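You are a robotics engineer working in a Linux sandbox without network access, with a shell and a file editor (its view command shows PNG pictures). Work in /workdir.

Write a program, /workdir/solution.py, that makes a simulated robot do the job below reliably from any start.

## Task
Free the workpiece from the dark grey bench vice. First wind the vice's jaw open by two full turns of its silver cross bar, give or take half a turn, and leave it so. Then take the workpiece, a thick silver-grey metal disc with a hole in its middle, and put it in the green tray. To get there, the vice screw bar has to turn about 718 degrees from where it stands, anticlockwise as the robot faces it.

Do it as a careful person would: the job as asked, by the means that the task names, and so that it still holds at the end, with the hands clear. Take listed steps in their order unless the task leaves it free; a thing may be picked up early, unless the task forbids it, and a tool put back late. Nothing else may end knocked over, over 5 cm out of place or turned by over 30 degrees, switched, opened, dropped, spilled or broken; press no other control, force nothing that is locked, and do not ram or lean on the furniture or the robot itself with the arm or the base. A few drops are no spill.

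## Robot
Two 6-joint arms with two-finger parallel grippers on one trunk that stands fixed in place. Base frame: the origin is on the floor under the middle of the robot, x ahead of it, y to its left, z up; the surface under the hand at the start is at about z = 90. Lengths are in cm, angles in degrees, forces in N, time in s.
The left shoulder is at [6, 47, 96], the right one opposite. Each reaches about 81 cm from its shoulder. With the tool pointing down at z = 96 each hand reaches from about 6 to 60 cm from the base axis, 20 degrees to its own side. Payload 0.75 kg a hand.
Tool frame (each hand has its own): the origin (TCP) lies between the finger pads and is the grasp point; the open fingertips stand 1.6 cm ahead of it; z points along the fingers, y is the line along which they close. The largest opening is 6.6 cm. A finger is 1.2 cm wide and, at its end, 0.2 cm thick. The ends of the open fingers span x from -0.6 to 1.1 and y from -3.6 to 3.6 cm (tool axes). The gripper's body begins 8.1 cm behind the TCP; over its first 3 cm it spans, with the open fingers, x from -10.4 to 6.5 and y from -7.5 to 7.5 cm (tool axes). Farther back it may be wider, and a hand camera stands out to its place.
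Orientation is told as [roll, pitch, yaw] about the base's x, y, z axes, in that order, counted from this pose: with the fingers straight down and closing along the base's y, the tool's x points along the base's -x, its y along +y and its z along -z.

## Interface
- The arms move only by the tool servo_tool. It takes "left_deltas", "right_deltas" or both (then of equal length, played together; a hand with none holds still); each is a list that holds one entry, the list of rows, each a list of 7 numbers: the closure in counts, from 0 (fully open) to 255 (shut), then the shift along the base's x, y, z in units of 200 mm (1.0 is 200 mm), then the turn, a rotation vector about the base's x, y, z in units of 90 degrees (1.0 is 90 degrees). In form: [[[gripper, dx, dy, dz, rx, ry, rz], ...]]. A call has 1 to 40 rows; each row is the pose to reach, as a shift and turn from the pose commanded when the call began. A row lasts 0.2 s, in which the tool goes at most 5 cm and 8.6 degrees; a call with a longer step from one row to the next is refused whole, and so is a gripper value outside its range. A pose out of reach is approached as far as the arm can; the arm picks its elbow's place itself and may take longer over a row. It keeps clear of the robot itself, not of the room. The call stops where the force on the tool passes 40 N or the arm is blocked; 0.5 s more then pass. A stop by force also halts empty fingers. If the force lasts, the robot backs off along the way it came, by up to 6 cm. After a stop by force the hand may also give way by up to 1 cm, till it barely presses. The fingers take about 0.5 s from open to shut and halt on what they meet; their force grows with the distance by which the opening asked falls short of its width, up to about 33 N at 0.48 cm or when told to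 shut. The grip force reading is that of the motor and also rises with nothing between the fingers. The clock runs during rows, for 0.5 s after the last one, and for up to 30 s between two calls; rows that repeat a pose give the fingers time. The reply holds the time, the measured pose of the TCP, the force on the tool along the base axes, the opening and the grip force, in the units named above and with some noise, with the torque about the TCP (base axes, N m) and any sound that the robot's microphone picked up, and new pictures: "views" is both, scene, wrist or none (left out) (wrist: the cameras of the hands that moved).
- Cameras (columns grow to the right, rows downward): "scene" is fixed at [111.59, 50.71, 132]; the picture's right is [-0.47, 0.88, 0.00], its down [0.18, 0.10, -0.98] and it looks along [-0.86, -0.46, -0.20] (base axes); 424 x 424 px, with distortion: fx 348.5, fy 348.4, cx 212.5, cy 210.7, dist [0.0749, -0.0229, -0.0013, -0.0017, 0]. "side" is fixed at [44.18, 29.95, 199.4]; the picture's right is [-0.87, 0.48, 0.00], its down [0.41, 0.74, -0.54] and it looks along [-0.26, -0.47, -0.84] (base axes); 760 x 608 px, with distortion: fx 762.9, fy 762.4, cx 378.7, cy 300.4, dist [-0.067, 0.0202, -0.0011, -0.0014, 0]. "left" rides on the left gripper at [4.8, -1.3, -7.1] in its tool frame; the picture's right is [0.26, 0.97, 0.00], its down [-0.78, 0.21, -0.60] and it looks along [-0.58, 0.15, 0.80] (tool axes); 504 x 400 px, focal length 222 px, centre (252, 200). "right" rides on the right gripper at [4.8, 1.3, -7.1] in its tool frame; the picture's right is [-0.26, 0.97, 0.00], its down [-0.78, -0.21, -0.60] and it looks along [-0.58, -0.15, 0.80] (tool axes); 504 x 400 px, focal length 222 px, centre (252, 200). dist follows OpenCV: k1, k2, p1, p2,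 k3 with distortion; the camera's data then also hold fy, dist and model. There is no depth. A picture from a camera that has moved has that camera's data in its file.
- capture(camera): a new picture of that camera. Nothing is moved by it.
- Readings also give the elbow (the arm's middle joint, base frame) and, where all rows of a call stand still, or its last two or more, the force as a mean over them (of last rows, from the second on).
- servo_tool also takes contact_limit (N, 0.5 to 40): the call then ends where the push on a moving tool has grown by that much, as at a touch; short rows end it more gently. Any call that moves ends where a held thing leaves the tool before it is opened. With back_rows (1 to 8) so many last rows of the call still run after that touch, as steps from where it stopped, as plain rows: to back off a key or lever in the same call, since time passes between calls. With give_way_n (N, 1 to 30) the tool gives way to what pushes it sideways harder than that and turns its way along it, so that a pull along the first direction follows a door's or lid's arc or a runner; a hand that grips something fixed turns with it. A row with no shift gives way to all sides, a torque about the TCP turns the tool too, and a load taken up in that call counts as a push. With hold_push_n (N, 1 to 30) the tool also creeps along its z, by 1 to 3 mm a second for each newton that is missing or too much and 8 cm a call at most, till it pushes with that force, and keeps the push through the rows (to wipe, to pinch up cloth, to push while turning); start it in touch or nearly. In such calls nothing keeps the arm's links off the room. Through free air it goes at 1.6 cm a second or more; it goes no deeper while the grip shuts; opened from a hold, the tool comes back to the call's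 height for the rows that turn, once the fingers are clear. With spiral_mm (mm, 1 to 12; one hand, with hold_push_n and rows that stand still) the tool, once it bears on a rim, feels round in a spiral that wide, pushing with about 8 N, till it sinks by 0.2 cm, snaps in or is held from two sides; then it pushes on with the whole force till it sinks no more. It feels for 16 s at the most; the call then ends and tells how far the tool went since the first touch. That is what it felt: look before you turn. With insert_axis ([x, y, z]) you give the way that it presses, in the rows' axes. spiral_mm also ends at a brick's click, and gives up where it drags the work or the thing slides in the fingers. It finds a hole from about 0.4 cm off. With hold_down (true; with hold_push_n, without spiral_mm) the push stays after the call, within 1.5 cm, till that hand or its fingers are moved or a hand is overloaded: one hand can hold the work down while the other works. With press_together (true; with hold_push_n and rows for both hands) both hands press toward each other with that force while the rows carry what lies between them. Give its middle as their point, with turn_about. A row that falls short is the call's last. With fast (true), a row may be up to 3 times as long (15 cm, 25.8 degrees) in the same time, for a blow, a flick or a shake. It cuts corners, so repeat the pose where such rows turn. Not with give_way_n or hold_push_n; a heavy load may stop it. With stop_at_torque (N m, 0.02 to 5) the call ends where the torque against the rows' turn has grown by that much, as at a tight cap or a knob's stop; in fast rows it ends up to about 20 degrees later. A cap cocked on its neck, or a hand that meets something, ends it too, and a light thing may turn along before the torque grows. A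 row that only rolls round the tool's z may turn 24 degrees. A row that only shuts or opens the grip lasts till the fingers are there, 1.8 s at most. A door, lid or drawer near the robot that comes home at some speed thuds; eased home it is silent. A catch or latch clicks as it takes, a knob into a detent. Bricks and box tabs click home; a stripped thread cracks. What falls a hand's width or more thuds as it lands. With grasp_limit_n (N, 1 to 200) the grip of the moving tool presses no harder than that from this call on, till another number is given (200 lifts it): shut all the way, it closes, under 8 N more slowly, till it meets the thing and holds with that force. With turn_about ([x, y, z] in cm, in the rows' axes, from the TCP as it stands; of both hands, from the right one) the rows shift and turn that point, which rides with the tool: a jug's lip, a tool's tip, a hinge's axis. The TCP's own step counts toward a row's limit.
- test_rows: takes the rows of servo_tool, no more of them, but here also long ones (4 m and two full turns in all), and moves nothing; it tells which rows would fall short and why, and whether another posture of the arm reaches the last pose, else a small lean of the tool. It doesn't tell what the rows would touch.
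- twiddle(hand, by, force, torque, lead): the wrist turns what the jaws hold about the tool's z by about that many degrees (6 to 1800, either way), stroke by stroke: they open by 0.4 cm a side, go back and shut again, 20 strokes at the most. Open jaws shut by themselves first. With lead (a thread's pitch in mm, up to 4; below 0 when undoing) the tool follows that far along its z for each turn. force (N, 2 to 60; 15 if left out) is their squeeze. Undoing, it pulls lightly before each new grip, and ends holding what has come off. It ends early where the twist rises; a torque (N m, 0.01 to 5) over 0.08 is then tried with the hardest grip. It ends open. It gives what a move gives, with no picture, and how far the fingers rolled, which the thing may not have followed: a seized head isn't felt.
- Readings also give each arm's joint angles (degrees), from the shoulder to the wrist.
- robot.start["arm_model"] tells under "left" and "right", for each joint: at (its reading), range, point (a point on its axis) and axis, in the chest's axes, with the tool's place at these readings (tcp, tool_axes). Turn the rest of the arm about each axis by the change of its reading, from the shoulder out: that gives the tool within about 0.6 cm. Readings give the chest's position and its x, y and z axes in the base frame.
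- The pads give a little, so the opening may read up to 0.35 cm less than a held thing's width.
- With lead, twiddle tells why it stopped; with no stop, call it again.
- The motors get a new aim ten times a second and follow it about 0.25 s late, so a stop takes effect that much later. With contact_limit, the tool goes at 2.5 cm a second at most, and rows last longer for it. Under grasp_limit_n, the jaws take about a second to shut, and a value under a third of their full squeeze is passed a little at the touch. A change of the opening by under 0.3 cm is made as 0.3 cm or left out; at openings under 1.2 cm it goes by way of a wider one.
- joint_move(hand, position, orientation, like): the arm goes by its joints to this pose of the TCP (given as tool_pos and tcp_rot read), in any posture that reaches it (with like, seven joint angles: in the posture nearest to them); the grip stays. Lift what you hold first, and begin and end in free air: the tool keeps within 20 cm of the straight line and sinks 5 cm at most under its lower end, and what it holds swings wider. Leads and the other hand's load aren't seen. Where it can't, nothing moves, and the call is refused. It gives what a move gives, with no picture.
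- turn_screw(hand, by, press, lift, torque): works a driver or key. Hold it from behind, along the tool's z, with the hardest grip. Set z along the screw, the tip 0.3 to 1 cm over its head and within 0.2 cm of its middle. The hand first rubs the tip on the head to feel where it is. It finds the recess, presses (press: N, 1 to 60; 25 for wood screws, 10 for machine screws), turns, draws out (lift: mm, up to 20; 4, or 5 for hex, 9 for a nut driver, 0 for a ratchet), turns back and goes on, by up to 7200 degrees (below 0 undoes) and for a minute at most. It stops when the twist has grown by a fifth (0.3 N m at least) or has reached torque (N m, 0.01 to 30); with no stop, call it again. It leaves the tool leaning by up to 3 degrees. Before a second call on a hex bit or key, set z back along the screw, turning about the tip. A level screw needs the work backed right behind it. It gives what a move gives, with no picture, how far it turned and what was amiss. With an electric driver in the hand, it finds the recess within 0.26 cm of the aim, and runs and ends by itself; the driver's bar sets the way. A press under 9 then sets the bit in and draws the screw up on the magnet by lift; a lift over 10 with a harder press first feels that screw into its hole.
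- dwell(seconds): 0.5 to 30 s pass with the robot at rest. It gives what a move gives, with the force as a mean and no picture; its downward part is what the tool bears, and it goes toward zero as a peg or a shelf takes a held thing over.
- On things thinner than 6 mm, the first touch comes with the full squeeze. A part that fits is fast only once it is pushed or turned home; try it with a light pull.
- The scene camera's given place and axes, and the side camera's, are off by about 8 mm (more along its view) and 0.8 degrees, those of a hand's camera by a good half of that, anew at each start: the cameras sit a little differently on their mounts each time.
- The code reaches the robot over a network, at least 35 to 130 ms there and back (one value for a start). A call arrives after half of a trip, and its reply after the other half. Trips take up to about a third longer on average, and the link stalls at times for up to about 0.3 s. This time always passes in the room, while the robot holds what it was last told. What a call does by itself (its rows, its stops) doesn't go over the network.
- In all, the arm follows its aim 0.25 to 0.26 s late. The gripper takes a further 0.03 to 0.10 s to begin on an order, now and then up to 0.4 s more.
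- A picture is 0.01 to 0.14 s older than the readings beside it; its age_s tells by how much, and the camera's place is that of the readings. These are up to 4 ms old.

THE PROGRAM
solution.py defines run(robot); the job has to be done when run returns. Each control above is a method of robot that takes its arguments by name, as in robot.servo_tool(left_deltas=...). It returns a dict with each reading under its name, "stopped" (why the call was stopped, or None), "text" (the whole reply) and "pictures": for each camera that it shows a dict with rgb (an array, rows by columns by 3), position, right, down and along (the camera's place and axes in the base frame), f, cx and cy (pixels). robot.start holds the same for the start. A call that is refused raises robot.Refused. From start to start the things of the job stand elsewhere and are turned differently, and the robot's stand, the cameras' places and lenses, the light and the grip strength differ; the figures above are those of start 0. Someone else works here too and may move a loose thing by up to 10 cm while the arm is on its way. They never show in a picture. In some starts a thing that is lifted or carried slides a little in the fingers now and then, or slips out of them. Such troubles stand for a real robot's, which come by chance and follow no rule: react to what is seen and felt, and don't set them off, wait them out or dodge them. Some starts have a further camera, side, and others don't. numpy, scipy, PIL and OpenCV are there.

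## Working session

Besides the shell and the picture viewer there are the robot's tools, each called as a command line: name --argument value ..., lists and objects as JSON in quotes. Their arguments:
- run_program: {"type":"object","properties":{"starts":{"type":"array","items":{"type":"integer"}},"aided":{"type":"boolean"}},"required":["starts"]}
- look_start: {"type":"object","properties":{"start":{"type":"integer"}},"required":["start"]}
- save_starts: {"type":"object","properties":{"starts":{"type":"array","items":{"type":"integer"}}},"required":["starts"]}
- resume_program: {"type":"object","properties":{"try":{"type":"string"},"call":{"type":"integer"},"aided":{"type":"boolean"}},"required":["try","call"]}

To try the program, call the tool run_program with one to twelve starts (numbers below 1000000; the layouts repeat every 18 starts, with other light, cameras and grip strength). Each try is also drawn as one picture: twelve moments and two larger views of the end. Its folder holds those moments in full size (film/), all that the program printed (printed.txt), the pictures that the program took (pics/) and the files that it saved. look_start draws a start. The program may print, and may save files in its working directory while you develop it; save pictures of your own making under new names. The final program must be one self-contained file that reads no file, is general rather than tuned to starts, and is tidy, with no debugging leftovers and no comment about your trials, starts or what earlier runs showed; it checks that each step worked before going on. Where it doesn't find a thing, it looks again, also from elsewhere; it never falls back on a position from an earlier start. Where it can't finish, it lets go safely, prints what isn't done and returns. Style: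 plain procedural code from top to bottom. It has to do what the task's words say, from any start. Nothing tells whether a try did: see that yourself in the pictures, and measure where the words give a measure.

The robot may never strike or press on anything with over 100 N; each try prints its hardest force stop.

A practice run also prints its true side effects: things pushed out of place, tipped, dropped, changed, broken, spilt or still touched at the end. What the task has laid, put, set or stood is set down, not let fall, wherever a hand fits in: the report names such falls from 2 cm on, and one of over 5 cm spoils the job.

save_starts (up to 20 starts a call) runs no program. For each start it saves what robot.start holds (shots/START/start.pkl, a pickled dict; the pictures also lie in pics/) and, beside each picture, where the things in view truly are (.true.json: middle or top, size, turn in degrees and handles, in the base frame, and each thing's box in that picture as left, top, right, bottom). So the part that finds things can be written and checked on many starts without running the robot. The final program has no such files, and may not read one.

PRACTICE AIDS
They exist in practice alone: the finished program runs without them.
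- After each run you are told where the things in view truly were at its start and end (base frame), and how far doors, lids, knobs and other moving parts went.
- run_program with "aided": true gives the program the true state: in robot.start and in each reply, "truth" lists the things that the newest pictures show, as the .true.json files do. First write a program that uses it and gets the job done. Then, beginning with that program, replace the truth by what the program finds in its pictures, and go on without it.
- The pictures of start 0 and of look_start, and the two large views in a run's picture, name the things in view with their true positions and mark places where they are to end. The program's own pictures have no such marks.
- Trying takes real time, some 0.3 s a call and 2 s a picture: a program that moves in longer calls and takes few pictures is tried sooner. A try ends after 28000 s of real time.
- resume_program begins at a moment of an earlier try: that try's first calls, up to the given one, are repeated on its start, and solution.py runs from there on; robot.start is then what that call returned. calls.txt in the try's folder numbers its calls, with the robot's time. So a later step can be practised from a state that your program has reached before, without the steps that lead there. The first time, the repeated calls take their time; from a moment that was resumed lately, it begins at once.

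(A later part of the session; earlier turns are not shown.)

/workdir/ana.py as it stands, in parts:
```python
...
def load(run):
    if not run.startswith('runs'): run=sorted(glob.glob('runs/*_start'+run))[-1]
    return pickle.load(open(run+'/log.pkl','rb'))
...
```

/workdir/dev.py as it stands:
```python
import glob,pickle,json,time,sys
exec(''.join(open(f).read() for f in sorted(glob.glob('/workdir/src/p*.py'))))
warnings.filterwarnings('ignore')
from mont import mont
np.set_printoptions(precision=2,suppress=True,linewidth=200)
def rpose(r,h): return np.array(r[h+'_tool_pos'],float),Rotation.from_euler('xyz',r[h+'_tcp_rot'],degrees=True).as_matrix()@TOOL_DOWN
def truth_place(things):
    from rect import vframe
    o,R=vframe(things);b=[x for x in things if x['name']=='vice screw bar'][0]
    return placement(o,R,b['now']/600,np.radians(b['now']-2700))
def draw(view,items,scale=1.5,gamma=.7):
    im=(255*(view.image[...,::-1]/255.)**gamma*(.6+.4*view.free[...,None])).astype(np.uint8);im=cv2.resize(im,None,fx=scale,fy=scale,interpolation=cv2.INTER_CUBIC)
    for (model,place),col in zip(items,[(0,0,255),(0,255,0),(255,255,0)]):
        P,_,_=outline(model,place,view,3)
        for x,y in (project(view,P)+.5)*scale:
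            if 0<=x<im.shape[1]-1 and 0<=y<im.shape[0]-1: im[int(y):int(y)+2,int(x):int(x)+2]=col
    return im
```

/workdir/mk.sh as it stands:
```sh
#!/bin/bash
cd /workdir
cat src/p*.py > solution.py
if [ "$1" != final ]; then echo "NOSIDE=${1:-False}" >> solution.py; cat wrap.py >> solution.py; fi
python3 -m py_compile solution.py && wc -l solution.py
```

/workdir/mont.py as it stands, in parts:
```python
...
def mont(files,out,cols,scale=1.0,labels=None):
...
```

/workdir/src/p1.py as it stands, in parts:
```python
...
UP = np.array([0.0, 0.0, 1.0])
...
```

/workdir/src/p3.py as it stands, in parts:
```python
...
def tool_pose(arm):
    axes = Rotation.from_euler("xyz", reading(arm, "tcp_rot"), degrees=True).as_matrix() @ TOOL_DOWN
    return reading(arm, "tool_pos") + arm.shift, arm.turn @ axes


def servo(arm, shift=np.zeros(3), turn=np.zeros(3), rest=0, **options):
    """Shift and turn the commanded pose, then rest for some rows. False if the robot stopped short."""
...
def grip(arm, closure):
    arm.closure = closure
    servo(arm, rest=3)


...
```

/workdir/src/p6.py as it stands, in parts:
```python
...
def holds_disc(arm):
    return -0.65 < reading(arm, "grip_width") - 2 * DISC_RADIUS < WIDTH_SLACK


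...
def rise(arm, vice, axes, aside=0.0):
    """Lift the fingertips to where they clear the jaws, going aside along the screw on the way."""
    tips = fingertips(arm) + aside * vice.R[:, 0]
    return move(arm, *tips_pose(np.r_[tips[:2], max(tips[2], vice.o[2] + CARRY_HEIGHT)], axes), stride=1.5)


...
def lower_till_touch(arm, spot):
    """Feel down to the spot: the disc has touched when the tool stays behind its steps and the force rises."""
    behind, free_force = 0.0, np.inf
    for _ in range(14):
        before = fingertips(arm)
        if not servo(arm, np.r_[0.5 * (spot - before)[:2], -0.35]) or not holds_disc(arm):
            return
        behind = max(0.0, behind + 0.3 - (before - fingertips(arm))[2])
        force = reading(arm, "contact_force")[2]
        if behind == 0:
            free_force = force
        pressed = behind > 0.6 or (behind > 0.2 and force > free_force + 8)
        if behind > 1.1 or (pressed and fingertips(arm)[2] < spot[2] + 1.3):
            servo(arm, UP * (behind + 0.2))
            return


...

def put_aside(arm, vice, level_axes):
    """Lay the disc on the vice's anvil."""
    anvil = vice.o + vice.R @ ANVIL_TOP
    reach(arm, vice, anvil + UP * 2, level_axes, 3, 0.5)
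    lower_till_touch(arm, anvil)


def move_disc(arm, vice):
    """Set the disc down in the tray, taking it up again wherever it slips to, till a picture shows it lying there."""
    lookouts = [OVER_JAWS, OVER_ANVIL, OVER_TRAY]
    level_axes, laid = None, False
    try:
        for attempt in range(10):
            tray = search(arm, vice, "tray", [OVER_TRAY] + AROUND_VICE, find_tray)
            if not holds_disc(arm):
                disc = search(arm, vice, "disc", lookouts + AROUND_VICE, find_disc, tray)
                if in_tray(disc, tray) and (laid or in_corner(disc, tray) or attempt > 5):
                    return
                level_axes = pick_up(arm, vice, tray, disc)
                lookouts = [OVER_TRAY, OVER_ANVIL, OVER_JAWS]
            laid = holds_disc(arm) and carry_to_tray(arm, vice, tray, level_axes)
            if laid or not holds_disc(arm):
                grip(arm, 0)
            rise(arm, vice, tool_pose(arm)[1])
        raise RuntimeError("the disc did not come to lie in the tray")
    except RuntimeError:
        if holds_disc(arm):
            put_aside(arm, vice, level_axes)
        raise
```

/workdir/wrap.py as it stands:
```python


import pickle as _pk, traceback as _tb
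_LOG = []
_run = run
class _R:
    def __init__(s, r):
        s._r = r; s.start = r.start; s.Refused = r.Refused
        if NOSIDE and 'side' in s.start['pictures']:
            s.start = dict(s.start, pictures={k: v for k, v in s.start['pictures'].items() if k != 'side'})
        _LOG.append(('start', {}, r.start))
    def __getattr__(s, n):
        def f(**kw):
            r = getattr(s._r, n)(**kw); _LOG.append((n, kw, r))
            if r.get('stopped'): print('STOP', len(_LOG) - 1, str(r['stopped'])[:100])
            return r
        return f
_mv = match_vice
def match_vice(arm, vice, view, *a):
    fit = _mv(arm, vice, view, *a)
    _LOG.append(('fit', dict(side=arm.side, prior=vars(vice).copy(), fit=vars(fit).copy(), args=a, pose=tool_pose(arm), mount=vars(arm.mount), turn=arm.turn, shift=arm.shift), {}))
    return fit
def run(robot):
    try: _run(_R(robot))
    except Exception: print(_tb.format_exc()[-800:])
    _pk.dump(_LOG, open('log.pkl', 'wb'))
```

run_program --starts '[209,300,301,302,303,304,305,306,307,308,309,310]'

```text
start 209: the program ran to its end; ended at 252 s after 206 calls; force stops 0; side effects: none; picture: runs/014_start209/film.png
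truly, at the start (base frame, cm): vice screw bar middle [26.1, -14.8, 95.8], turned to 2701.7 degrees (shut 0.0, open 4680.0); seal carrier middle [32.6, -22.0, 99.3], turned -135.0 degrees; green weighing tray middle [46.0, -36.1, 90.8], turned -135.0 degrees; vice jaw middle [31.7, -20.4, 97.3], slid to 4.5 (shut 0.0, open 8.0); ink pad middle [54.8, -51.2, 90.8], turned -135.0 degrees
truly, at the end (base frame, cm): vice screw bar middle [25.3, -14.0, 95.8], turned to 3421.5 degrees (shut 0.0, open 4680.0); seal carrier middle [46.4, -36.4, 91.0], turned -135.0 degrees; green weighing tray middle [46.0, -36.0, 90.8], turned -135.0 degrees; vice jaw middle [30.9, -19.5, 97.3], slid to 5.7 (shut 0.0, open 8.0); ink pad middle [54.8, -51.2, 90.8], turned -135.0 degrees
truly, parts that move: vice screw bar turns from 0 (shut) to 4680 (open) degrees: 2701.7 at the start, 2701.7 to 3421.5 on the way, 3421.5 at the end; vice jaw slides from 0 (shut) to 80 (open) mm: 45 at the start, 45 to 57 on the way, 57 at the end
The bar has turned by 719 degrees, the jaw by 1.17 cm.
The disc lies in the tray.

start 300: the program ran to its end; ended at 266 s after 201 calls; force stops 0; side effects: none; picture: runs/014_start300/film.png
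truly, at the start (base frame, cm): vice screw bar middle [19.1, -14.8, 95.8], turned to 2701.7 degrees (shut 0.0, open 4680.0); seal carrier middle [25.5, -22.0, 99.3], turned -135.0 degrees; green weighing tray middle [38.9, -36.1, 90.8], turned -135.0 degrees; vice jaw middle [24.6, -20.4, 97.3], slid to 4.5 (shut 0.0, open 8.0); ink pad middle [47.7, -51.2, 90.8], turned -135.0 degrees
truly, at the end (base frame, cm): vice screw bar middle [18.2, -14.0, 95.8], turned to 3420.9 degrees (shut 0.0, open 4680.0); seal carrier middle [39.6, -36.7, 91.0], turned -134.0 degrees; green weighing tray middle [38.9, -36.0, 90.8], turned -135.0 degrees; ink pad middle [47.7, -51.2, 90.8], turned -135.0 degrees; vice jaw middle [23.8, -19.6, 97.3], slid to 5.7 (shut 0.0, open 8.0); rubber stamp middle [58.0, -62.2, 93.9], turned -125.0 degrees; job card middle [61.5, -44.5, 90.0], turned -131.0 degrees
truly, parts that move: vice screw bar turns from 0 (shut) to 4680 (open) degrees: 2701.7 at the start, 2701.7 to 3420.9 on the way, 3420.9 at the end; vice jaw slides from 0 (shut) to 80 (open) mm: 45 at the start, 45 to 57 on the way, 57 at the end
The bar has turned by 719 degrees, the jaw by 1.21 cm.
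The disc lies in the tray.

start 301: the program ran to its end; ended at 274 s after 202 calls; force stops 0; side effects: none; picture: runs/014_start301/film.png
truly, at the start (base frame, cm): vice screw bar middle [19.1, -0.7, 95.8], turned to 2701.7 degrees (shut 0.0, open 4680.0); seal carrier middle [25.5, -7.9, 99.3], turned -135.0 degrees; green weighing tray middle [38.9, -21.9, 90.8], turned -135.0 degrees; vice jaw middle [24.6, -6.3, 97.3], slid to 4.5 (shut 0.0, open 8.0); ink pad middle [47.7, -37.1, 90.8], turned -135.0 degrees; job card middle [61.5, -30.4, 90.0], turned -131.0 degrees
truly, at the end (base frame, cm): vice screw bar middle [18.2, 0.2, 95.8], turned to 3420.2 degrees (shut 0.0, open 4680.0); seal carrier middle [39.3, -22.4, 91.0], turned -136.0 degrees; green weighing tray middle [38.9, -21.9, 90.8], turned -135.0 degrees; ink pad middle [47.7, -37.1, 90.8], turned -135.0 degrees; rubber stamp middle [58.0, -48.1, 93.9], turned -125.0 degrees; kitchen scale tare button middle [35.3, -81.2, 97.9], slid to -0.0 (shut 0.0, open 0.2); job card middle [61.5, -30.4, 90.0], turned -131.0 degrees
truly, parts that move: vice screw bar turns from 0 (shut) to 4680 (open) degrees: 2701.7 at the start, 2701.7 to 3420.2 on the way, 3420.2 at the end; vice jaw slides from 0 (shut) to 80 (open) mm: 45 at the start, 45 to 57 on the way, 57 at the end; kitchen scale tare button slides from 0 (shut) to 2 (open) mm: -0 at the start, -0 to -0 on the way, -0 at the end
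The bar has turned by 719 degrees, the jaw by 1.19 cm.
The disc lies in the tray.

start 302: the program ran to its end; ended at 252 s after 200 calls; force stops 0; side effects: none; picture: runs/014_start302/film.png
truly, at the start (base frame, cm): vice screw bar middle [22.6, -11.3, 95.8], turned to 2701.7 degrees (shut 0.0, open 4680.0); seal carrier middle [29.1, -18.5, 99.3], turned -135.0 degrees; green weighing tray middle [42.4, -32.5, 90.8], turned -135.0 degrees; ink pad middle [51.2, -47.7, 90.8], turned -135.0 degrees; vice jaw middle [28.2, -16.9, 97.3], slid to 4.5 (shut 0.0, open 8.0); rubber stamp middle [61.5, -58.7, 93.9], turned -125.0 degrees; job card middle [65.1, -41.0, 90.0], turned -131.0 degrees
truly, at the end (base frame, cm): vice screw bar middle [21.8, -10.4, 95.8], turned to 3420.1 degrees (shut 0.0, open 4680.0); seal carrier middle [42.9, -32.8, 91.0], turned -135.0 degrees; green weighing tray middle [42.5, -32.5, 90.8], turned -135.0 degrees; ink pad middle [51.2, -47.7, 90.8], turned -135.0 degrees; vice jaw middle [27.3, -16.0, 97.3], slid to 5.7 (shut 0.0, open 8.0); rubber stamp middle [61.5, -58.7, 93.9], turned -125.0 degrees; job card middle [65.1, -41.0, 90.0], turned -131.0 degrees
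truly, parts that move: vice screw bar turns from 0 (shut) to 4680 (open) degrees: 2701.7 at the start, 2701.7 to 3420.1 on the way, 3420.1 at the end; vice jaw slides from 0 (shut) to 80 (open) mm: 45 at the start, 45 to 57 on the way, 57 at the end
The bar has turned by 719 degrees, the jaw by 1.20 cm.
The disc lies in the tray.

start 303: the program ran to its end; ended at 267 s after 212 calls; force stops 0; side effects: none; picture: runs/014_start303/film.png
truly, at the start (base frame, cm): vice screw bar middle [29.7, -11.3, 95.8], turned to 2701.7 degrees (shut 0.0, open 4680.0); seal carrier middle [36.1, -18.5, 99.3], turned -135.0 degrees; green weighing tray middle [49.5, -32.5, 90.8], turned -135.0 degrees; ink pad middle [58.3, -47.7, 90.8], turned -135.0 degrees; vice jaw middle [35.2, -16.9, 97.3], slid to 4.5 (shut 0.0, open 8.0); rubber stamp middle [68.6, -58.7, 93.9], turned -125.0 degrees
truly, at the end (base frame, cm): vice screw bar middle [28.8, -10.4, 95.8], turned to 3420.4 degrees (shut 0.0, open 4680.0); seal carrier middle [49.3, -33.6, 91.0], turned -134.0 degrees; green weighing tray middle [48.9, -33.1, 90.8], turned -135.0 degrees; vice jaw middle [34.4, -16.0, 97.3], slid to 5.7 (shut 0.0, open 8.0); ink pad middle [58.3, -47.7, 90.8], turned -135.0 degrees
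truly, parts that move: vice screw bar turns from 0 (shut) to 4680 (open) degrees: 2701.7 at the start, 2701.7 to 3420.4 on the way, 3420.4 at the end; vice jaw slides from 0 (shut) to 80 (open) mm: 45 at the start, 45 to 57 on the way, 57 at the end
The bar has turned by 719 degrees, the jaw by 1.18 cm.
The disc lies in the tray.

start 304: the program ran to its end; ended at 260 s after 200 calls; force stops 0; side effects: none; picture: runs/014_start304/film.png
truly, at the start (base frame, cm): vice screw bar middle [26.1, -14.8, 95.8], turned to 2701.7 degrees (shut 0.0, open 4680.0); seal carrier middle [32.6, -22.0, 99.3], turned -135.0 degrees; green weighing tray middle [46.0, -36.1, 90.8], turned -135.0 degrees; vice jaw middle [31.7, -20.4, 97.3], slid to 4.5 (shut 0.0, open 8.0); ink pad middle [54.8, -51.2, 90.8], turned -135.0 degrees; job card middle [68.6, -44.5, 90.0], turned -131.0 degrees; rubber stamp middle [65.1, -62.2, 93.9], turned -125.0 degrees
truly, at the end (base frame, cm): vice screw bar middle [25.3, -14.0, 95.8], turned to 3421.1 degrees (shut 0.0, open 4680.0); seal carrier middle [46.4, -37.0, 91.0], turned -136.0 degrees; green weighing tray middle [46.0, -36.1, 90.8], turned -135.0 degrees; vice jaw middle [30.9, -19.6, 97.3], slid to 5.7 (shut 0.0, open 8.0); ink pad middle [54.8, -51.2, 90.8], turned -135.0 degrees; rubber stamp middle [65.1, -62.2, 93.9], turned -125.0 degrees
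truly, parts that move: vice screw bar turns from 0 (shut) to 4680 (open) degrees: 2701.7 at the start, 2701.7 to 3421.1 on the way, 3421.1 at the end; vice jaw slides from 0 (shut) to 80 (open) mm: 45 at the start, 45 to 57 on the way, 57 at the end
The bar has turned by 720 degrees, the jaw by 1.19 cm.
The disc lies in the tray.

start 305: the program ran to its end; ended at 250 s after 197 calls; force stops 0; side effects: none; picture: runs/014_start305/film.png
truly, at the start (base frame, cm): vice screw bar middle [19.1, -14.8, 95.8], turned to 2701.7 degrees (shut 0.0, open 4680.0); seal carrier middle [25.5, -22.0, 99.3], turned -135.0 degrees; green weighing tray middle [38.9, -36.1, 90.8], turned -135.0 degrees; vice jaw middle [24.6, -20.4, 97.3], slid to 4.5 (shut 0.0, open 8.0); ink pad middle [47.7, -51.2, 90.8], turned -135.0 degrees; rubber stamp middle [58.0, -62.2, 93.9], turned -125.0 degrees; job card middle [61.5, -44.5, 90.0], turned -131.0 degrees
truly, at the end (base frame, cm): vice screw bar middle [18.2, -14.0, 95.8], turned to 3421.3 degrees (shut 0.0, open 4680.0); seal carrier middle [39.2, -36.2, 91.0], turned -135.0 degrees; green weighing tray middle [39.0, -36.0, 90.8], turned -135.0 degrees; ink pad middle [47.7, -51.2, 90.8], turned -135.0 degrees; vice jaw middle [23.8, -19.5, 97.3], slid to 5.7 (shut 0.0, open 8.0); rubber stamp middle [58.0, -62.2, 93.9], turned -125.0 degrees; job card middle [61.5, -44.5, 90.0], turned -131.0 degrees
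truly, parts that move: vice screw bar turns from 0 (shut) to 4680 (open) degrees: 2701.7 at the start, 2701.7 to 3421.3 on the way, 3421.3 at the end; vice jaw slides from 0 (shut) to 80 (open) mm: 45 at the start, 45 to 57 on the way, 57 at the end
The bar has turned by 720 degrees, the jaw by 1.23 cm.
The disc lies in the tray.

start 306: the program ran to its end; ended at 253 s after 202 calls; force stops 0; side effects: none; picture: runs/014_start306/film.png
truly, at the start (base frame, cm): vice screw bar middle [22.6, -18.4, 95.8], turned to 2701.7 degrees (shut 0.0, open 4680.0); seal carrier middle [29.1, -25.5, 99.3], turned -135.0 degrees; green weighing tray middle [42.4, -39.6, 90.8], turned -135.0 degrees; vice jaw middle [28.2, -23.9, 97.3], slid to 4.5 (shut 0.0, open 8.0); ink pad middle [51.2, -54.8, 90.8], turned -135.0 degrees
truly, at the end (base frame, cm): vice screw bar middle [21.8, -17.5, 95.8], turned to 3420.2 degrees (shut 0.0, open 4680.0); seal carrier middle [43.0, -40.4, 91.0], turned -136.0 degrees; green weighing tray middle [42.5, -39.6, 90.8], turned -135.0 degrees; vice jaw middle [27.3, -23.1, 97.3], slid to 5.7 (shut 0.0, open 8.0); ink pad middle [51.2, -54.8, 90.8], turned -135.0 degrees; job card middle [65.1, -48.1, 90.0], turned -131.0 degrees; rubber stamp middle [61.5, -65.8, 93.9], turned -125.0 degrees
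truly, parts that move: vice screw bar turns from 0 (shut) to 4680 (open) degrees: 2701.7 at the start, 2701.7 to 3420.2 on the way, 3420.2 at the end; vice jaw slides from 0 (shut) to 80 (open) mm: 45 at the start, 45 to 57 on the way, 57 at the end
The bar has turned by 719 degrees, the jaw by 1.18 cm.
The disc lies in the tray.

start 307: the program ran to its end; ended at 253 s after 194 calls; force stops 0; side effects: none; picture: runs/014_start307/film.png
truly, at the start (base frame, cm): vice screw bar middle [19.1, -7.8, 95.8], turned to 2701.7 degrees (shut 0.0, open 4680.0); seal carrier middle [25.5, -14.9, 99.3], turned -135.0 degrees; green weighing tray middle [38.9, -29.0, 90.8], turned -135.0 degrees; ink pad middle [47.7, -44.2, 90.8], turned -135.0 degrees; vice jaw middle [24.6, -13.3, 97.3], slid to 4.5 (shut 0.0, open 8.0); rubber stamp middle [58.0, -55.2, 93.9], turned -125.0 degrees; job card middle [61.5, -37.5, 90.0], turned -131.0 degrees
truly, at the end (base frame, cm): vice screw bar middle [18.2, -6.9, 95.8], turned to 3420.3 degrees (shut 0.0, open 4680.0); seal carrier middle [39.5, -29.5, 91.0], turned -131.0 degrees; green weighing tray middle [38.9, -29.0, 90.8], turned -135.0 degrees; ink pad middle [47.7, -44.2, 90.8], turned -135.0 degrees; rubber stamp middle [58.0, -55.2, 93.9], turned -125.0 degrees; vice jaw middle [23.8, -12.5, 97.3], slid to 5.7 (shut 0.0, open 8.0); job card middle [61.5, -37.5, 90.0], turned -131.0 degrees
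truly, parts that move: vice screw bar turns from 0 (shut) to 4680 (open) degrees: 2701.7 at the start, 2701.7 to 3420.3 on the way, 3420.3 at the end; vice jaw slides from 0 (shut) to 80 (open) mm: 45 at the start, 45 to 57 on the way, 57 at the end
The bar has turned by 719 degrees, the jaw by 1.21 cm.
The disc lies in the tray.

start 308: the program ran to its end; ended at 268 s after 198 calls; force stops 0; side effects: none; picture: runs/014_start308/film.png
truly, at the start (base frame, cm): vice screw bar middle [26.1, -7.7, 95.8], turned to 2701.7 degrees (shut 0.0, open 4680.0); seal carrier middle [32.6, -14.9, 99.3], turned -135.0 degrees; green weighing tray middle [46.0, -29.0, 90.8], turned -135.0 degrees; vice jaw middle [31.7, -13.3, 97.3], slid to 4.5 (shut 0.0, open 8.0); ink pad middle [54.8, -44.2, 90.8], turned -135.0 degrees; job card middle [68.6, -37.5, 90.0], turned -131.0 degrees; rubber stamp middle [65.1, -55.1, 93.9], turned -125.0 degrees
truly, at the end (base frame, cm): vice screw bar middle [25.3, -6.9, 95.8], turned to 3420.7 degrees (shut 0.0, open 4680.0); seal carrier middle [46.5, -29.7, 91.0], turned -140.0 degrees; green weighing tray middle [46.0, -29.0, 90.8], turned -135.0 degrees; ink pad middle [54.8, -44.2, 90.8], turned -135.0 degrees; vice jaw middle [30.9, -12.5, 97.3], slid to 5.7 (shut 0.0, open 8.0); rubber stamp middle [65.1, -55.1, 93.9], turned -125.0 degrees
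truly, parts that move: vice screw bar turns from 0 (shut) to 4680 (open) degrees: 2701.7 at the start, 2701.7 to 3420.7 on the way, 3420.7 at the end; vice jaw slides from 0 (shut) to 80 (open) mm: 45 at the start, 45 to 57 on the way, 57 at the end
The bar has turned by 719 degrees, the jaw by 1.17 cm.
The disc lies in the tray.

start 309: the program ran to its end; ended at 259 s after 200 calls; force stops 0; side effects: none; picture: runs/014_start309/film.png
truly, at the start (base frame, cm): vice screw bar middle [19.1, -7.7, 95.8], turned to 2701.7 degrees (shut 0.0, open 4680.0); seal carrier middle [25.5, -14.9, 99.3], turned -135.0 degrees; green weighing tray middle [38.9, -29.0, 90.8], turned -135.0 degrees; ink pad middle [47.7, -44.2, 90.8], turned -135.0 degrees; vice jaw middle [24.6, -13.3, 97.3], slid to 4.5 (shut 0.0, open 8.0); rubber stamp middle [58.0, -55.1, 93.9], turned -125.0 degrees; job card middle [61.5, -37.5, 90.0], turned -131.0 degrees
truly, at the end (base frame, cm): vice screw bar middle [18.2, -6.9, 95.8], turned to 3420.3 degrees (shut 0.0, open 4680.0); seal carrier middle [38.5, -30.5, 91.0], turned -137.0 degrees; green weighing tray middle [38.3, -29.7, 90.8], turned -135.0 degrees; ink pad middle [47.7, -44.2, 90.8], turned -135.0 degrees; rubber stamp middle [58.0, -55.1, 93.9], turned -125.0 degrees; vice jaw middle [23.8, -12.5, 97.3], slid to 5.7 (shut 0.0, open 8.0); job card middle [61.5, -37.5, 90.0], turned -131.0 degrees
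truly, parts that move: vice screw bar turns from 0 (shut) to 4680 (open) degrees: 2701.7 at the start, 2701.7 to 3420.3 on the way, 3420.3 at the end; vice jaw slides from 0 (shut) to 80 (open) mm: 45 at the start, 45 to 57 on the way, 57 at the end
The bar has turned by 718 degrees, the jaw by 1.19 cm.
The disc lies in the tray.

start 310: the program ran to its end; ended at 258 s after 207 calls; force stops 0; side effects: none; picture: runs/014_start310/film.png
truly, at the start (base frame, cm): vice screw bar middle [29.7, -11.3, 95.8], turned to 2701.7 degrees (shut 0.0, open 4680.0); seal carrier middle [36.2, -18.5, 99.3], turned -135.0 degrees; green weighing tray middle [49.5, -32.5, 90.8], turned -135.0 degrees; vice jaw middle [35.3, -16.9, 97.3], slid to 4.5 (shut 0.0, open 8.0); ink pad middle [58.3, -47.7, 90.8], turned -135.0 degrees
truly, at the end (base frame, cm): vice screw bar middle [28.8, -10.4, 95.8], turned to 3420.8 degrees (shut 0.0, open 4680.0); seal carrier middle [49.7, -33.0, 91.0], turned -150.0 degrees; green weighing tray middle [49.5, -32.5, 90.8], turned -135.0 degrees; vice jaw middle [34.4, -16.0, 97.3], slid to 5.7 (shut 0.0, open 8.0); ink pad middle [58.3, -47.7, 90.8], turned -135.0 degrees
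truly, parts that move: vice screw bar turns from 0 (shut) to 4680 (open) degrees: 2701.7 at the start, 2701.7 to 3420.8 on the way, 3420.8 at the end; vice jaw slides from 0 (shut) to 80 (open) mm: 45 at the start, 45 to 57 on the way, 57 at the end
The bar has turned by 719 degrees, the jaw by 1.18 cm.
The disc lies in the tray.
```

```bash
cd /workdir && python3 ana.py 303 c 240 300 | tail -42 | head -36; echo; python3 ana.py 309 c 225 300 | tail -38 | head -32
```

```text
240 capture
241 r 255 cmd [ 0.04 -0.08 -0.35] [0. 0. 0.] got [ 0.01  0.01 -0.47] z 93.94 F [-3. -2.  5.] T [ 0.4 -0.2  0. ] w 4.52 
242 r 255 cmd [ 0.03 -0.09 -0.35] [0. 0. 0.] got [-0.04 -0.1  -0.37] z 93.57 F [-3. -3.  7.] T [ 0.3 -0.2  0.1] w 4.52 
243 r 255 cmd [ 0.06 -0.04 -0.35] [0. 0. 0.] got [ 0.03 -0.08 -0.37] z 93.2 F [-3. -2.  6.] T [ 0.4 -0.2  0.1] w 4.52 
244 r 255 cmd [ 0.04 -0.   -0.35] [0. 0. 0.] got [-0.   -0.06 -0.4 ] z 92.8 F [-3. -4.  7.] T [ 0.4 -0.2  0. ] w 4.52 
245 r 255 cmd [ 0.04  0.03 -0.35] [0. 0. 0.] got [ 0.    0.   -0.16] z 92.64 F [-5. -6. 11.] T [ 0.6 -0.2  0.1] w 4.52 
246 r 255 cmd [ 0.04  0.03 -0.35] [0. 0. 0.] got [ 0.01 -0.01 -0.16] z 92.48 F [ -9. -10.  14.] T [ 0.7 -0.1  0.1] w 4.52 
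247 r 255 cmd [ 0.04  0.03 -0.35] [0. 0. 0.] got [-0.01 -0.02 -0.05] z 92.43 F [ -9. -11.  20.] T [ 0.7 -0.1  0.2] w 4.52 
248 r 255 cmd [0.   0.   0.73] [0. 0. 0.] got [0.01 0.   0.01] z 92.44 F [-3. -2.  6.] T [-0.1  0.5 -0. ] w 4.52 
249 r 0 cmd [0. 0. 0.] [0. 0. 0.] got [ 0.05 -0.02  0.05] z 92.49 F [0. 0. 3.] T [-0.2  0.4  0. ] w 6.56 
250 r 0 cmd [0.   0.   1.36] [0. 0. 0.] got [0.31 0.44 0.29] z 92.78 F [ 7. 12. -5.] T [-0.3  0.2 -0.1] w 6.6 
251 r 0 cmd [-0.31 -0.44  2.43] [-1.  1. -0.] got [-0.32 -0.49  1.58] z 94.36 F [ 2.  3. -8.] T [-0.3  0.2 -0. ] w 6.6 
252 r 0 cmd [0.01 0.05 2.21] [-1.  1.  0.] got [-0.12 -0.05  1.87] z 96.23 F [ 0.  1. -9.] T [-0.3  0.1 -0. ] w 6.6 
253 r 0 cmd [0.13 0.1  1.71] [-0.  0. -0.] got [ 0.01 -0.01  1.82] z 98.05 F [ 0.  1. -9.] T [-0.2  0.3 -0. ] w 6.6 
254 r 0 cmd [0.11 0.11 1.25] [ 0. -0. -0.] got [0.13 0.09 1.23] z 99.28 F [ -0.   1. -10.] T [-0.4  0.2 -0. ] w 6.6 
255 r 0 cmd [-0.02  0.02  1.38] [-0.  0.  0.] got [-0.04 -0.08  1.48] z 100.76 F [ 1.  1. -9.] T [-0.3  0.1 -0. ] w 6.6 
256 r 0 cmd [0.02 0.11 1.26] [-0.  0.  0.] got [0.06 0.11 1.12] z 101.88 F [ 1.  0. -9.] T [-0.3  0.3 -0. ] w 6.6 
257 r 0 cmd [-0.04  0.    1.5 ] [ 0. -0. -0.] got [0.   0.03 1.87] z 103.75 F [ 4.  4. -9.] T [-0.3  0.2 -0.1] w 6.6 
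258 r 0 cmd [-0.04 -0.03  0.99] [1. 0. 0.] got [-0.05  0.08  1.5 ] z 105.25 F [  7.   9. -10.] T [-0.3  0.1 -0. ] w 6.6 
259 r 0 cmd [ 0.01 -0.11  0.86] [ 1. -0. -0.] got [-0.    0.11  1.67] z 106.92 F [ 13.  19. -11.] T [-0.4  0.2 -0. ] w 6.6 
260 r 0 cmd [ 0.01 -0.22 -0.81] [ 1. -1.  0.] got [-0.1  -0.14 -0.59] z 106.33 F [ 6. 11. -4.] T [ 0.2 -0.2  0.1] w 6.6 
261 r 0 cmd [ 2.01 -0.12  4.02] [ 0. -0.  0.] got [ 1.8  -0.22  3.8 ] z 110.13 F [ 12.  21. -14.] T [-0.3  0.2 -0.1] w 6.6 
262 capture
263 fit
264 r 0 cmd [ 0.62 -0.68  0.45] [3. 1. 1.] got [ 0.86 -0.79  0.53] z 110.66 F [ 13.  23. -16.] T [-0.4  0.1  0. ] w 6.6 
265 capture
266 fit
267 r 0 cmd [ 2.9  22.22  6.69] [-5.  9. 51.] got [ 2.7  21.21  6.62] z 117.28 F [ -8. -10.   9.] T [-0.4  0.2  0. ] w 6.6 

225 r 255 cmd [-0.05  0.1  -2.9 ] [ 0. -0. -0.] got [-0.04  0.01 -2.7 ] z 101.38 F [-1. -3.  7.] T [ 0.4 -0.1  0. ] w 4.52 
226 r 255 cmd [-0.26 -0.04 -2.59] [-0. -0.  0.] got [-0.22 -0.01 -2.58] z 98.8 F [-1. -2.  7.] T [ 0.4 -0.1  0. ] w 4.52 
227 capture
228 r 255 cmd [ 0.11 -0.21 -2.51] [-0.  0.  0.] got [-0.06 -0.13 -2.61] z 96.19 F [-1. -2.  6.] T [ 0.4 -0.1  0. ] w 4.52 
229 r 255 cmd [ 0.27 -0.29 -2.4 ] [-0.  0.  0.] got [ 0.11 -0.23 -2.42] z 93.77 F [-2. -3.  6.] T [ 0.2 -0.2 -0. ] w 4.52 
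230 capture
231 r 255 cmd [ 0.11  0.03 -0.35] [0. 0. 0.] got [ 0.18  0.04 -0.39] z 93.38 F [-3. -2.  7.] T [ 0.3 -0.2  0. ] w 4.52 
232 r 255 cmd [ 0.01  0.01 -0.35] [0. 0. 0.] got [-0.02 -0.08 -0.35] z 93.03 F [-2. -1.  6.] T [ 0.4 -0.2  0. ] w 4.52 
233 r 255 cmd [ 0.03  0.05 -0.35] [0. 0. 0.] got [ 0.01  0.02 -0.32] z 92.71 F [-2. -3.  6.] T [ 0.4 -0.1  0.1] w 4.52 
234 r 255 cmd [ 0.02  0.04 -0.35] [0. 0. 0.] got [ 0.03  0.08 -0.35] z 92.36 F [-3. -3.  6.] T [ 0.3 -0.2  0. ] w 4.52 
235 r 255 cmd [ 0.01 -0.   -0.35] [0. 0. 0.] got [-0.03 -0.04 -0.19] z 92.17 F [-2. -3. 11.] T [ 0.6 -0.2  0. ] w 4.55 
236 r 255 cmd [ 0.02  0.02 -0.35] [0. 0. 0.] got [-0.01 -0.04 -0.2 ] z 91.97 F [-2. -6. 14.] T [ 0.6 -0.2  0. ] w 4.55 
237 r 255 cmd [0.   0.   0.41] [0. 0. 0.] got [0.01 0.01 0.  ] z 91.97 F [0. 2. 4.] T [-0.2  0.2 -0.1] w 4.55 
238 r 0 cmd [0. 0. 0.] [0. 0. 0.] got [ 0.01 -0.04  0.04] z 92.01 F [-2. -2.  7.] T [ 0.1 -0.  -0.1] w 6.55 
239 r 0 cmd [0.   0.   1.36] [0. 0. 0.] got [0.26 0.43 0.24] z 92.25 F [ 3.  7. -7.] T [-0.4  0.  -0. ] w 6.6 
240 r 0 cmd [-0.26 -0.43  2.48] [-2.  1. -0.] got [-0.16 -0.4   1.75] z 94.0 F [  2.   1. -10.] T [-0.3  0.1 -0. ] w 6.6 
241 r 0 cmd [-0.1  -0.03  2.08] [-1.  0. -0.] got [-0.31 -0.2   2.17] z 96.17 F [  0.  -0. -10.] T [-0.4  0.1  0. ] w 6.6 
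242 r 0 cmd [0.21 0.17 1.27] [0. 0. 0.] got [0.07 0.17 1.28] z 97.45 F [ 1.  1. -9.] T [-0.4  0.1 -0. ] w 6.6 
243 r 0 cmd [0.14 0.   1.35] [0. 0. 0.] got [ 0.13 -0.19  1.43] z 98.88 F [ -1.   1. -10.] T [-0.3  0.   0. ] w 6.6 
244 r 0 cmd [0.01 0.19 1.28] [-0.  0.  0.] got [0.09 0.13 1.3 ] z 100.18 F [ -1.   1. -10.] T [-0.4  0.1 -0. ] w 6.6 
245 r 0 cmd [-0.08  0.06  1.34] [ 0. -0. -0.] got [0.05 0.05 1.33] z 101.51 F [  1.   0. -10.] T [-0.3  0.2  0. ] w 6.6 
246 r 0 cmd [-0.13  0.01  1.36] [-0. -0. -0.] got [-0.17 -0.06  1.35] z 102.86 F [  1.   0. -10.] T [-0.3  0.2  0. ] w 6.6 
247 r 0 cmd [0.04 0.06 1.37] [ 0.  0. -0.] got [-0.11  0.08  1.37] z 104.23 F [-0.  0. -8.] T [-0.4  0.   0. ] w 6.6 
248 r 0 cmd [ 0.14 -0.01  1.36] [ 0. -0.  0.] got [0.08 0.1  1.41] z 105.64 F [ -0.   3. -10.] T [-0.3  0.2  0. ] w 6.6 
249 r 0 cmd [ 1.95 -0.79  4.19] [ 1. -0.  0.] got [ 2.08 -0.74  4.85] z 110.49 F [  3.  11. -11.] T [-0.3 -0.   0. ] w 6.6 
250 capture
251 fit
252 r 0 cmd [ 0.27 -1.02 -0.57] [ 4.  1. -0.] got [ 0.4  -0.85  0.01] z 110.5 F [  4.  18. -11.] T [-0.4  0.   0. ] w 6.6 
253 capture
254 fit
255 r 0 cmd [-7.19 18.94  6.4 ] [ 1.  8. 48.] got [-7.35 18.12  6.39] z 116.89 F [-6. -9.  8.] T [-0.3  0.2  0. ] w 6.6 
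```

```bash
cd /workdir && cat > t27.py <<'E'
from ana import *
ims=[];lab=[]
for s in sys.argv[1:]:
    L=load(s)
    caps=[(i,r['pictures'][kw['camera']]['rgb']) for i,(n,kw,r) in enumerate(L) if n=='capture']
    for i,im in [caps[k] for k in(-10,-5,-4,-3,-1)]: ims.append(im[...,::-1].copy());lab.append(f'{s}:{i}')
mont(ims,'v/a.png',5,.7,lab)
E
python3 t27.py 303 309 302; python3 ana.py 303 | tail -9;python3 ana.py 302 c 215 300 | tail -32 | head -18
```

```text
 46  199 r m0.70 b0.37 M 417 dR[-0.2 -0.7 -0.6] dt[-0.  -0.5 -0.1] gap5.72 bar  720 exp  721 true    0 tcp[-9.4  0.4 15.2] roll   48
 47  202 r m0.75 b0.00 M 147 dR[-1.   1.   0.5] dt[ 0.3 -2.1  0.2] gap5.69 bar  720 exp  720 true    0 tcp[-29.8   2.9  15.1] roll -174
 48  205 r m0.60 b0.33 M 370 dR[ 2.2 -0.8 -0.6] dt[-0.   1.9  0.1] gap5.69 bar  716 exp  720 true    0 tcp[-8.5 -1.7 13.9] roll  174
 49  209 r m0.73 b0.56 M 515 dR[-1.  -0.2 -0.1] dt[-0.1  0.1  0.1] gap5.69 bar  720 exp  720 true    0 tcp[-10.1   0.3   9.8] roll  180
 50  215 r m0.72 b0.22 M 556 dR[-0.  -0.2 -0.5] dt[-0.  -0.1 -0. ] gap5.69 bar  720 exp  720 true    0 tcp[-10.3   0.6   6.4] roll  177
 51  220 r m0.69 b0.00 M 477 dR[-0.1 -0.3 -0.1] dt[ 0.  -0.   0.1] gap5.69 bar  720 exp  720 true    0 tcp[-10.3   0.5   4.5] roll -180
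 52  231 r m0.59 b0.00 M 111 dR[-4.2  0.   0. ] dt[-0.2 -1.1 -0.2] gap5.69 bar  720 exp  720 true    0 tcp[-30.9   1.9  10.1] roll -176
 53  263 r m0.73 b0.00 M 159 dR[2.9 1.2 1.3] dt[ 0.5 -0.7  0.2] gap5.69 bar  720 exp  720 true    0 tcp[-29.8   0.9  13.7] roll -177
 54  266 r m0.67 b0.00 M 145 dR[-0.   0.8  0.6] dt[0.1 0.1 0.1] gap5.69 bar  720 exp  720 true    0 tcp[-29.    0.   14.2] roll -176
224 r 255 cmd [-0.14  0.09 -2.2 ] [ 1. -1. -0.] got [-0.21 -0.08 -1.91] z 103.79 F [ 0. -2.  6.] T [ 0.4 -0.  -0. ] w 4.54 
225 r 255 cmd [-0.06  0.26 -2.49] [ 0. -0. -0.] got [-0.    0.27 -2.41] z 101.38 F [-0. -2.  6.] T [ 0.3 -0.2  0. ] w 4.54 
226 r 255 cmd [-0.2   0.09 -2.28] [-0.  0. -0.] got [-0.21  0.3  -2.16] z 99.22 F [-0. -2.  5.] T [ 0.3 -0.1 -0. ] w 4.54 
227 capture
228 r 255 cmd [ 0.02 -0.11 -2.56] [-0.  0.  0.] got [-0.11 -0.16 -2.74] z 96.48 F [-1. -2.  6.] T [ 0.3 -0.2 -0. ] w 4.54 
229 r 255 cmd [ 0.16 -0.06 -2.38] [0. 0. 0.] got [ 0.05  0.09 -2.38] z 94.1 F [-2. -1.  5.] T [ 0.4 -0.1  0. ] w 4.54 
230 capture
231 r 255 cmd [ 0.14  0.01 -0.35] [0. 0. 0.] got [ 0.14  0.06 -0.47] z 93.63 F [-1. -1.  5.] T [ 0.4 -0.1  0. ] w 4.54 
232 r 255 cmd [ 0.07 -0.01 -0.35] [0. 0. 0.] got [ 0.07 -0.01 -0.35] z 93.28 F [-0.  1.  6.] T [ 0.4 -0.1  0.1] w 4.54 
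233 r 255 cmd [ 0.04 -0.01 -0.35] [0. 0. 0.] got [ 0.12 -0.04 -0.28] z 93.0 F [-2. -2.  7.] T [ 0.4 -0.1  0.1] w 4.54 
234 r 255 cmd [-0.02  0.01 -0.35] [0. 0. 0.] got [ 0.04 -0.04 -0.35] z 92.65 F [-1. -1.  6.] T [ 0.4 -0.1  0.1] w 4.54 
235 r 255 cmd [-0.04  0.03 -0.35] [0. 0. 0.] got [ 0.01  0.01 -0.24] z 92.41 F [-1. -2.  7.] T [ 0.4 -0.2  0. ] w 4.54 
236 r 255 cmd [-0.04  0.02 -0.35] [0. 0. 0.] got [-0.01 -0.05 -0.15] z 92.26 F [-0. -0. 10.] T [ 0.3 -0.1  0. ] w 4.54 
237 r 255 cmd [-0.04  0.05 -0.35] [0. 0. 0.] got [-0.05 -0.09 -0.07] z 92.19 F [-1. -2. 15.] T [ 0.5 -0.3  0.1] w 4.54 
238 r 255 cmd [0.   0.   0.64] [0. 0. 0.] got [0.02 0.02 0.01] z 92.2 F [4. 7. 1.] T [-0.4  0.3 -0.1] w 4.54 
239 r 0 cmd [0. 0. 0.] [0. 0. 0.] got [-0.11  0.11 -0.1 ] z 92.1 F [2. 6. 0.] T [-0.4  0.1 -0.1] w 6.59 
240 r 0 cmd [0.   0.   1.38] [0. 0. 0.] got [0.16 0.19 0.48] z 92.58 F [ 2.  6. -4.] T [-0.4  0.2 -0. ] w 6.59 
241 r 0 cmd [-0.16 -0.19  2.28] [-1.  1.  0.] got [-0.   -0.04  1.63] z 94.21 F [ 0. -0. -8.] T [-0.4  0.2 -0. ] w 6.59 
```

View /workdir/v/a.png

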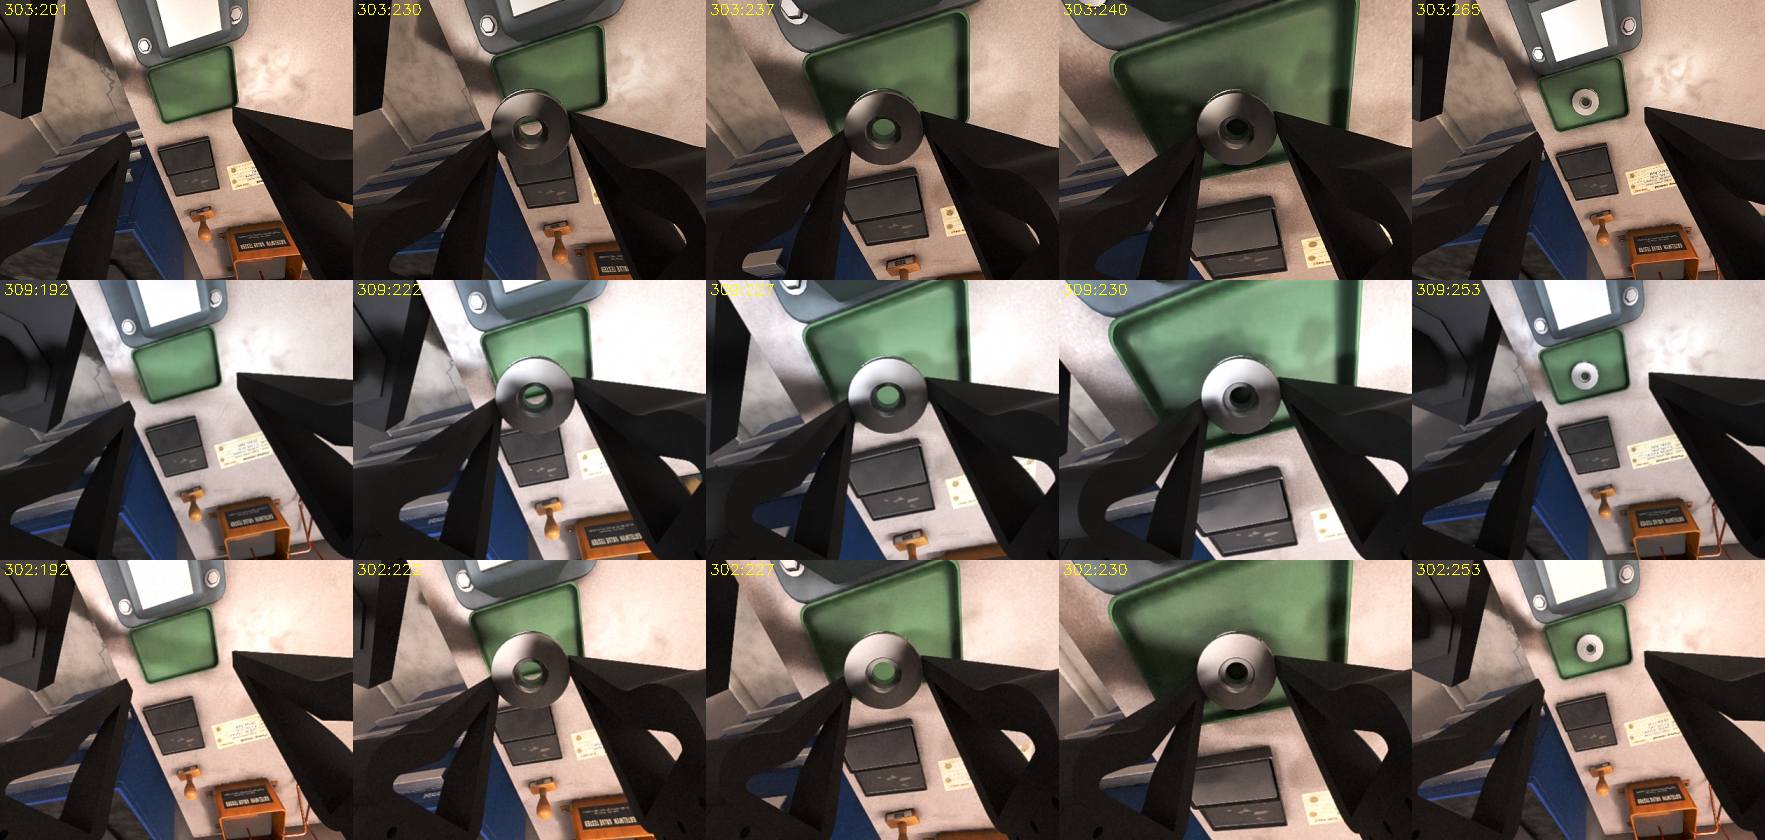

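```bash
cd /workdir && python3 - <<'E'
def sub(f,a,b):
    s=open(f).read();assert s.count(a)==1,(f,a,s.count(a));open(f,'w').write(s.replace(a,b))
sub('src/p6.py','servo(arm, UP * (behind + 0.2))','servo(arm, UP * (behind + 0.7))')
sub('src/p6.py','''            if laid or not holds_disc(arm):
                grip(arm, 0)
            rise(arm, vice, tool_pose(arm)[1])
''','''            if laid or not holds_disc(arm):
                let_go(arm, vice)
            else:
                rise(arm, vice, tool_pose(arm)[1])
''')
sub('src/p6.py','''def put_aside(''','''def let_go(arm, vice):
    """Open the fingers, at first only as far as is needed between the tray's walls, and lift them clear."""
    grip(arm, min(arm.closure, 36))
    rise(arm, vice, tool_pose(arm)[1])
    grip(arm, 0)


def put_aside(''')
E
./mk.sh False
```

```text
1067 solution.py
```

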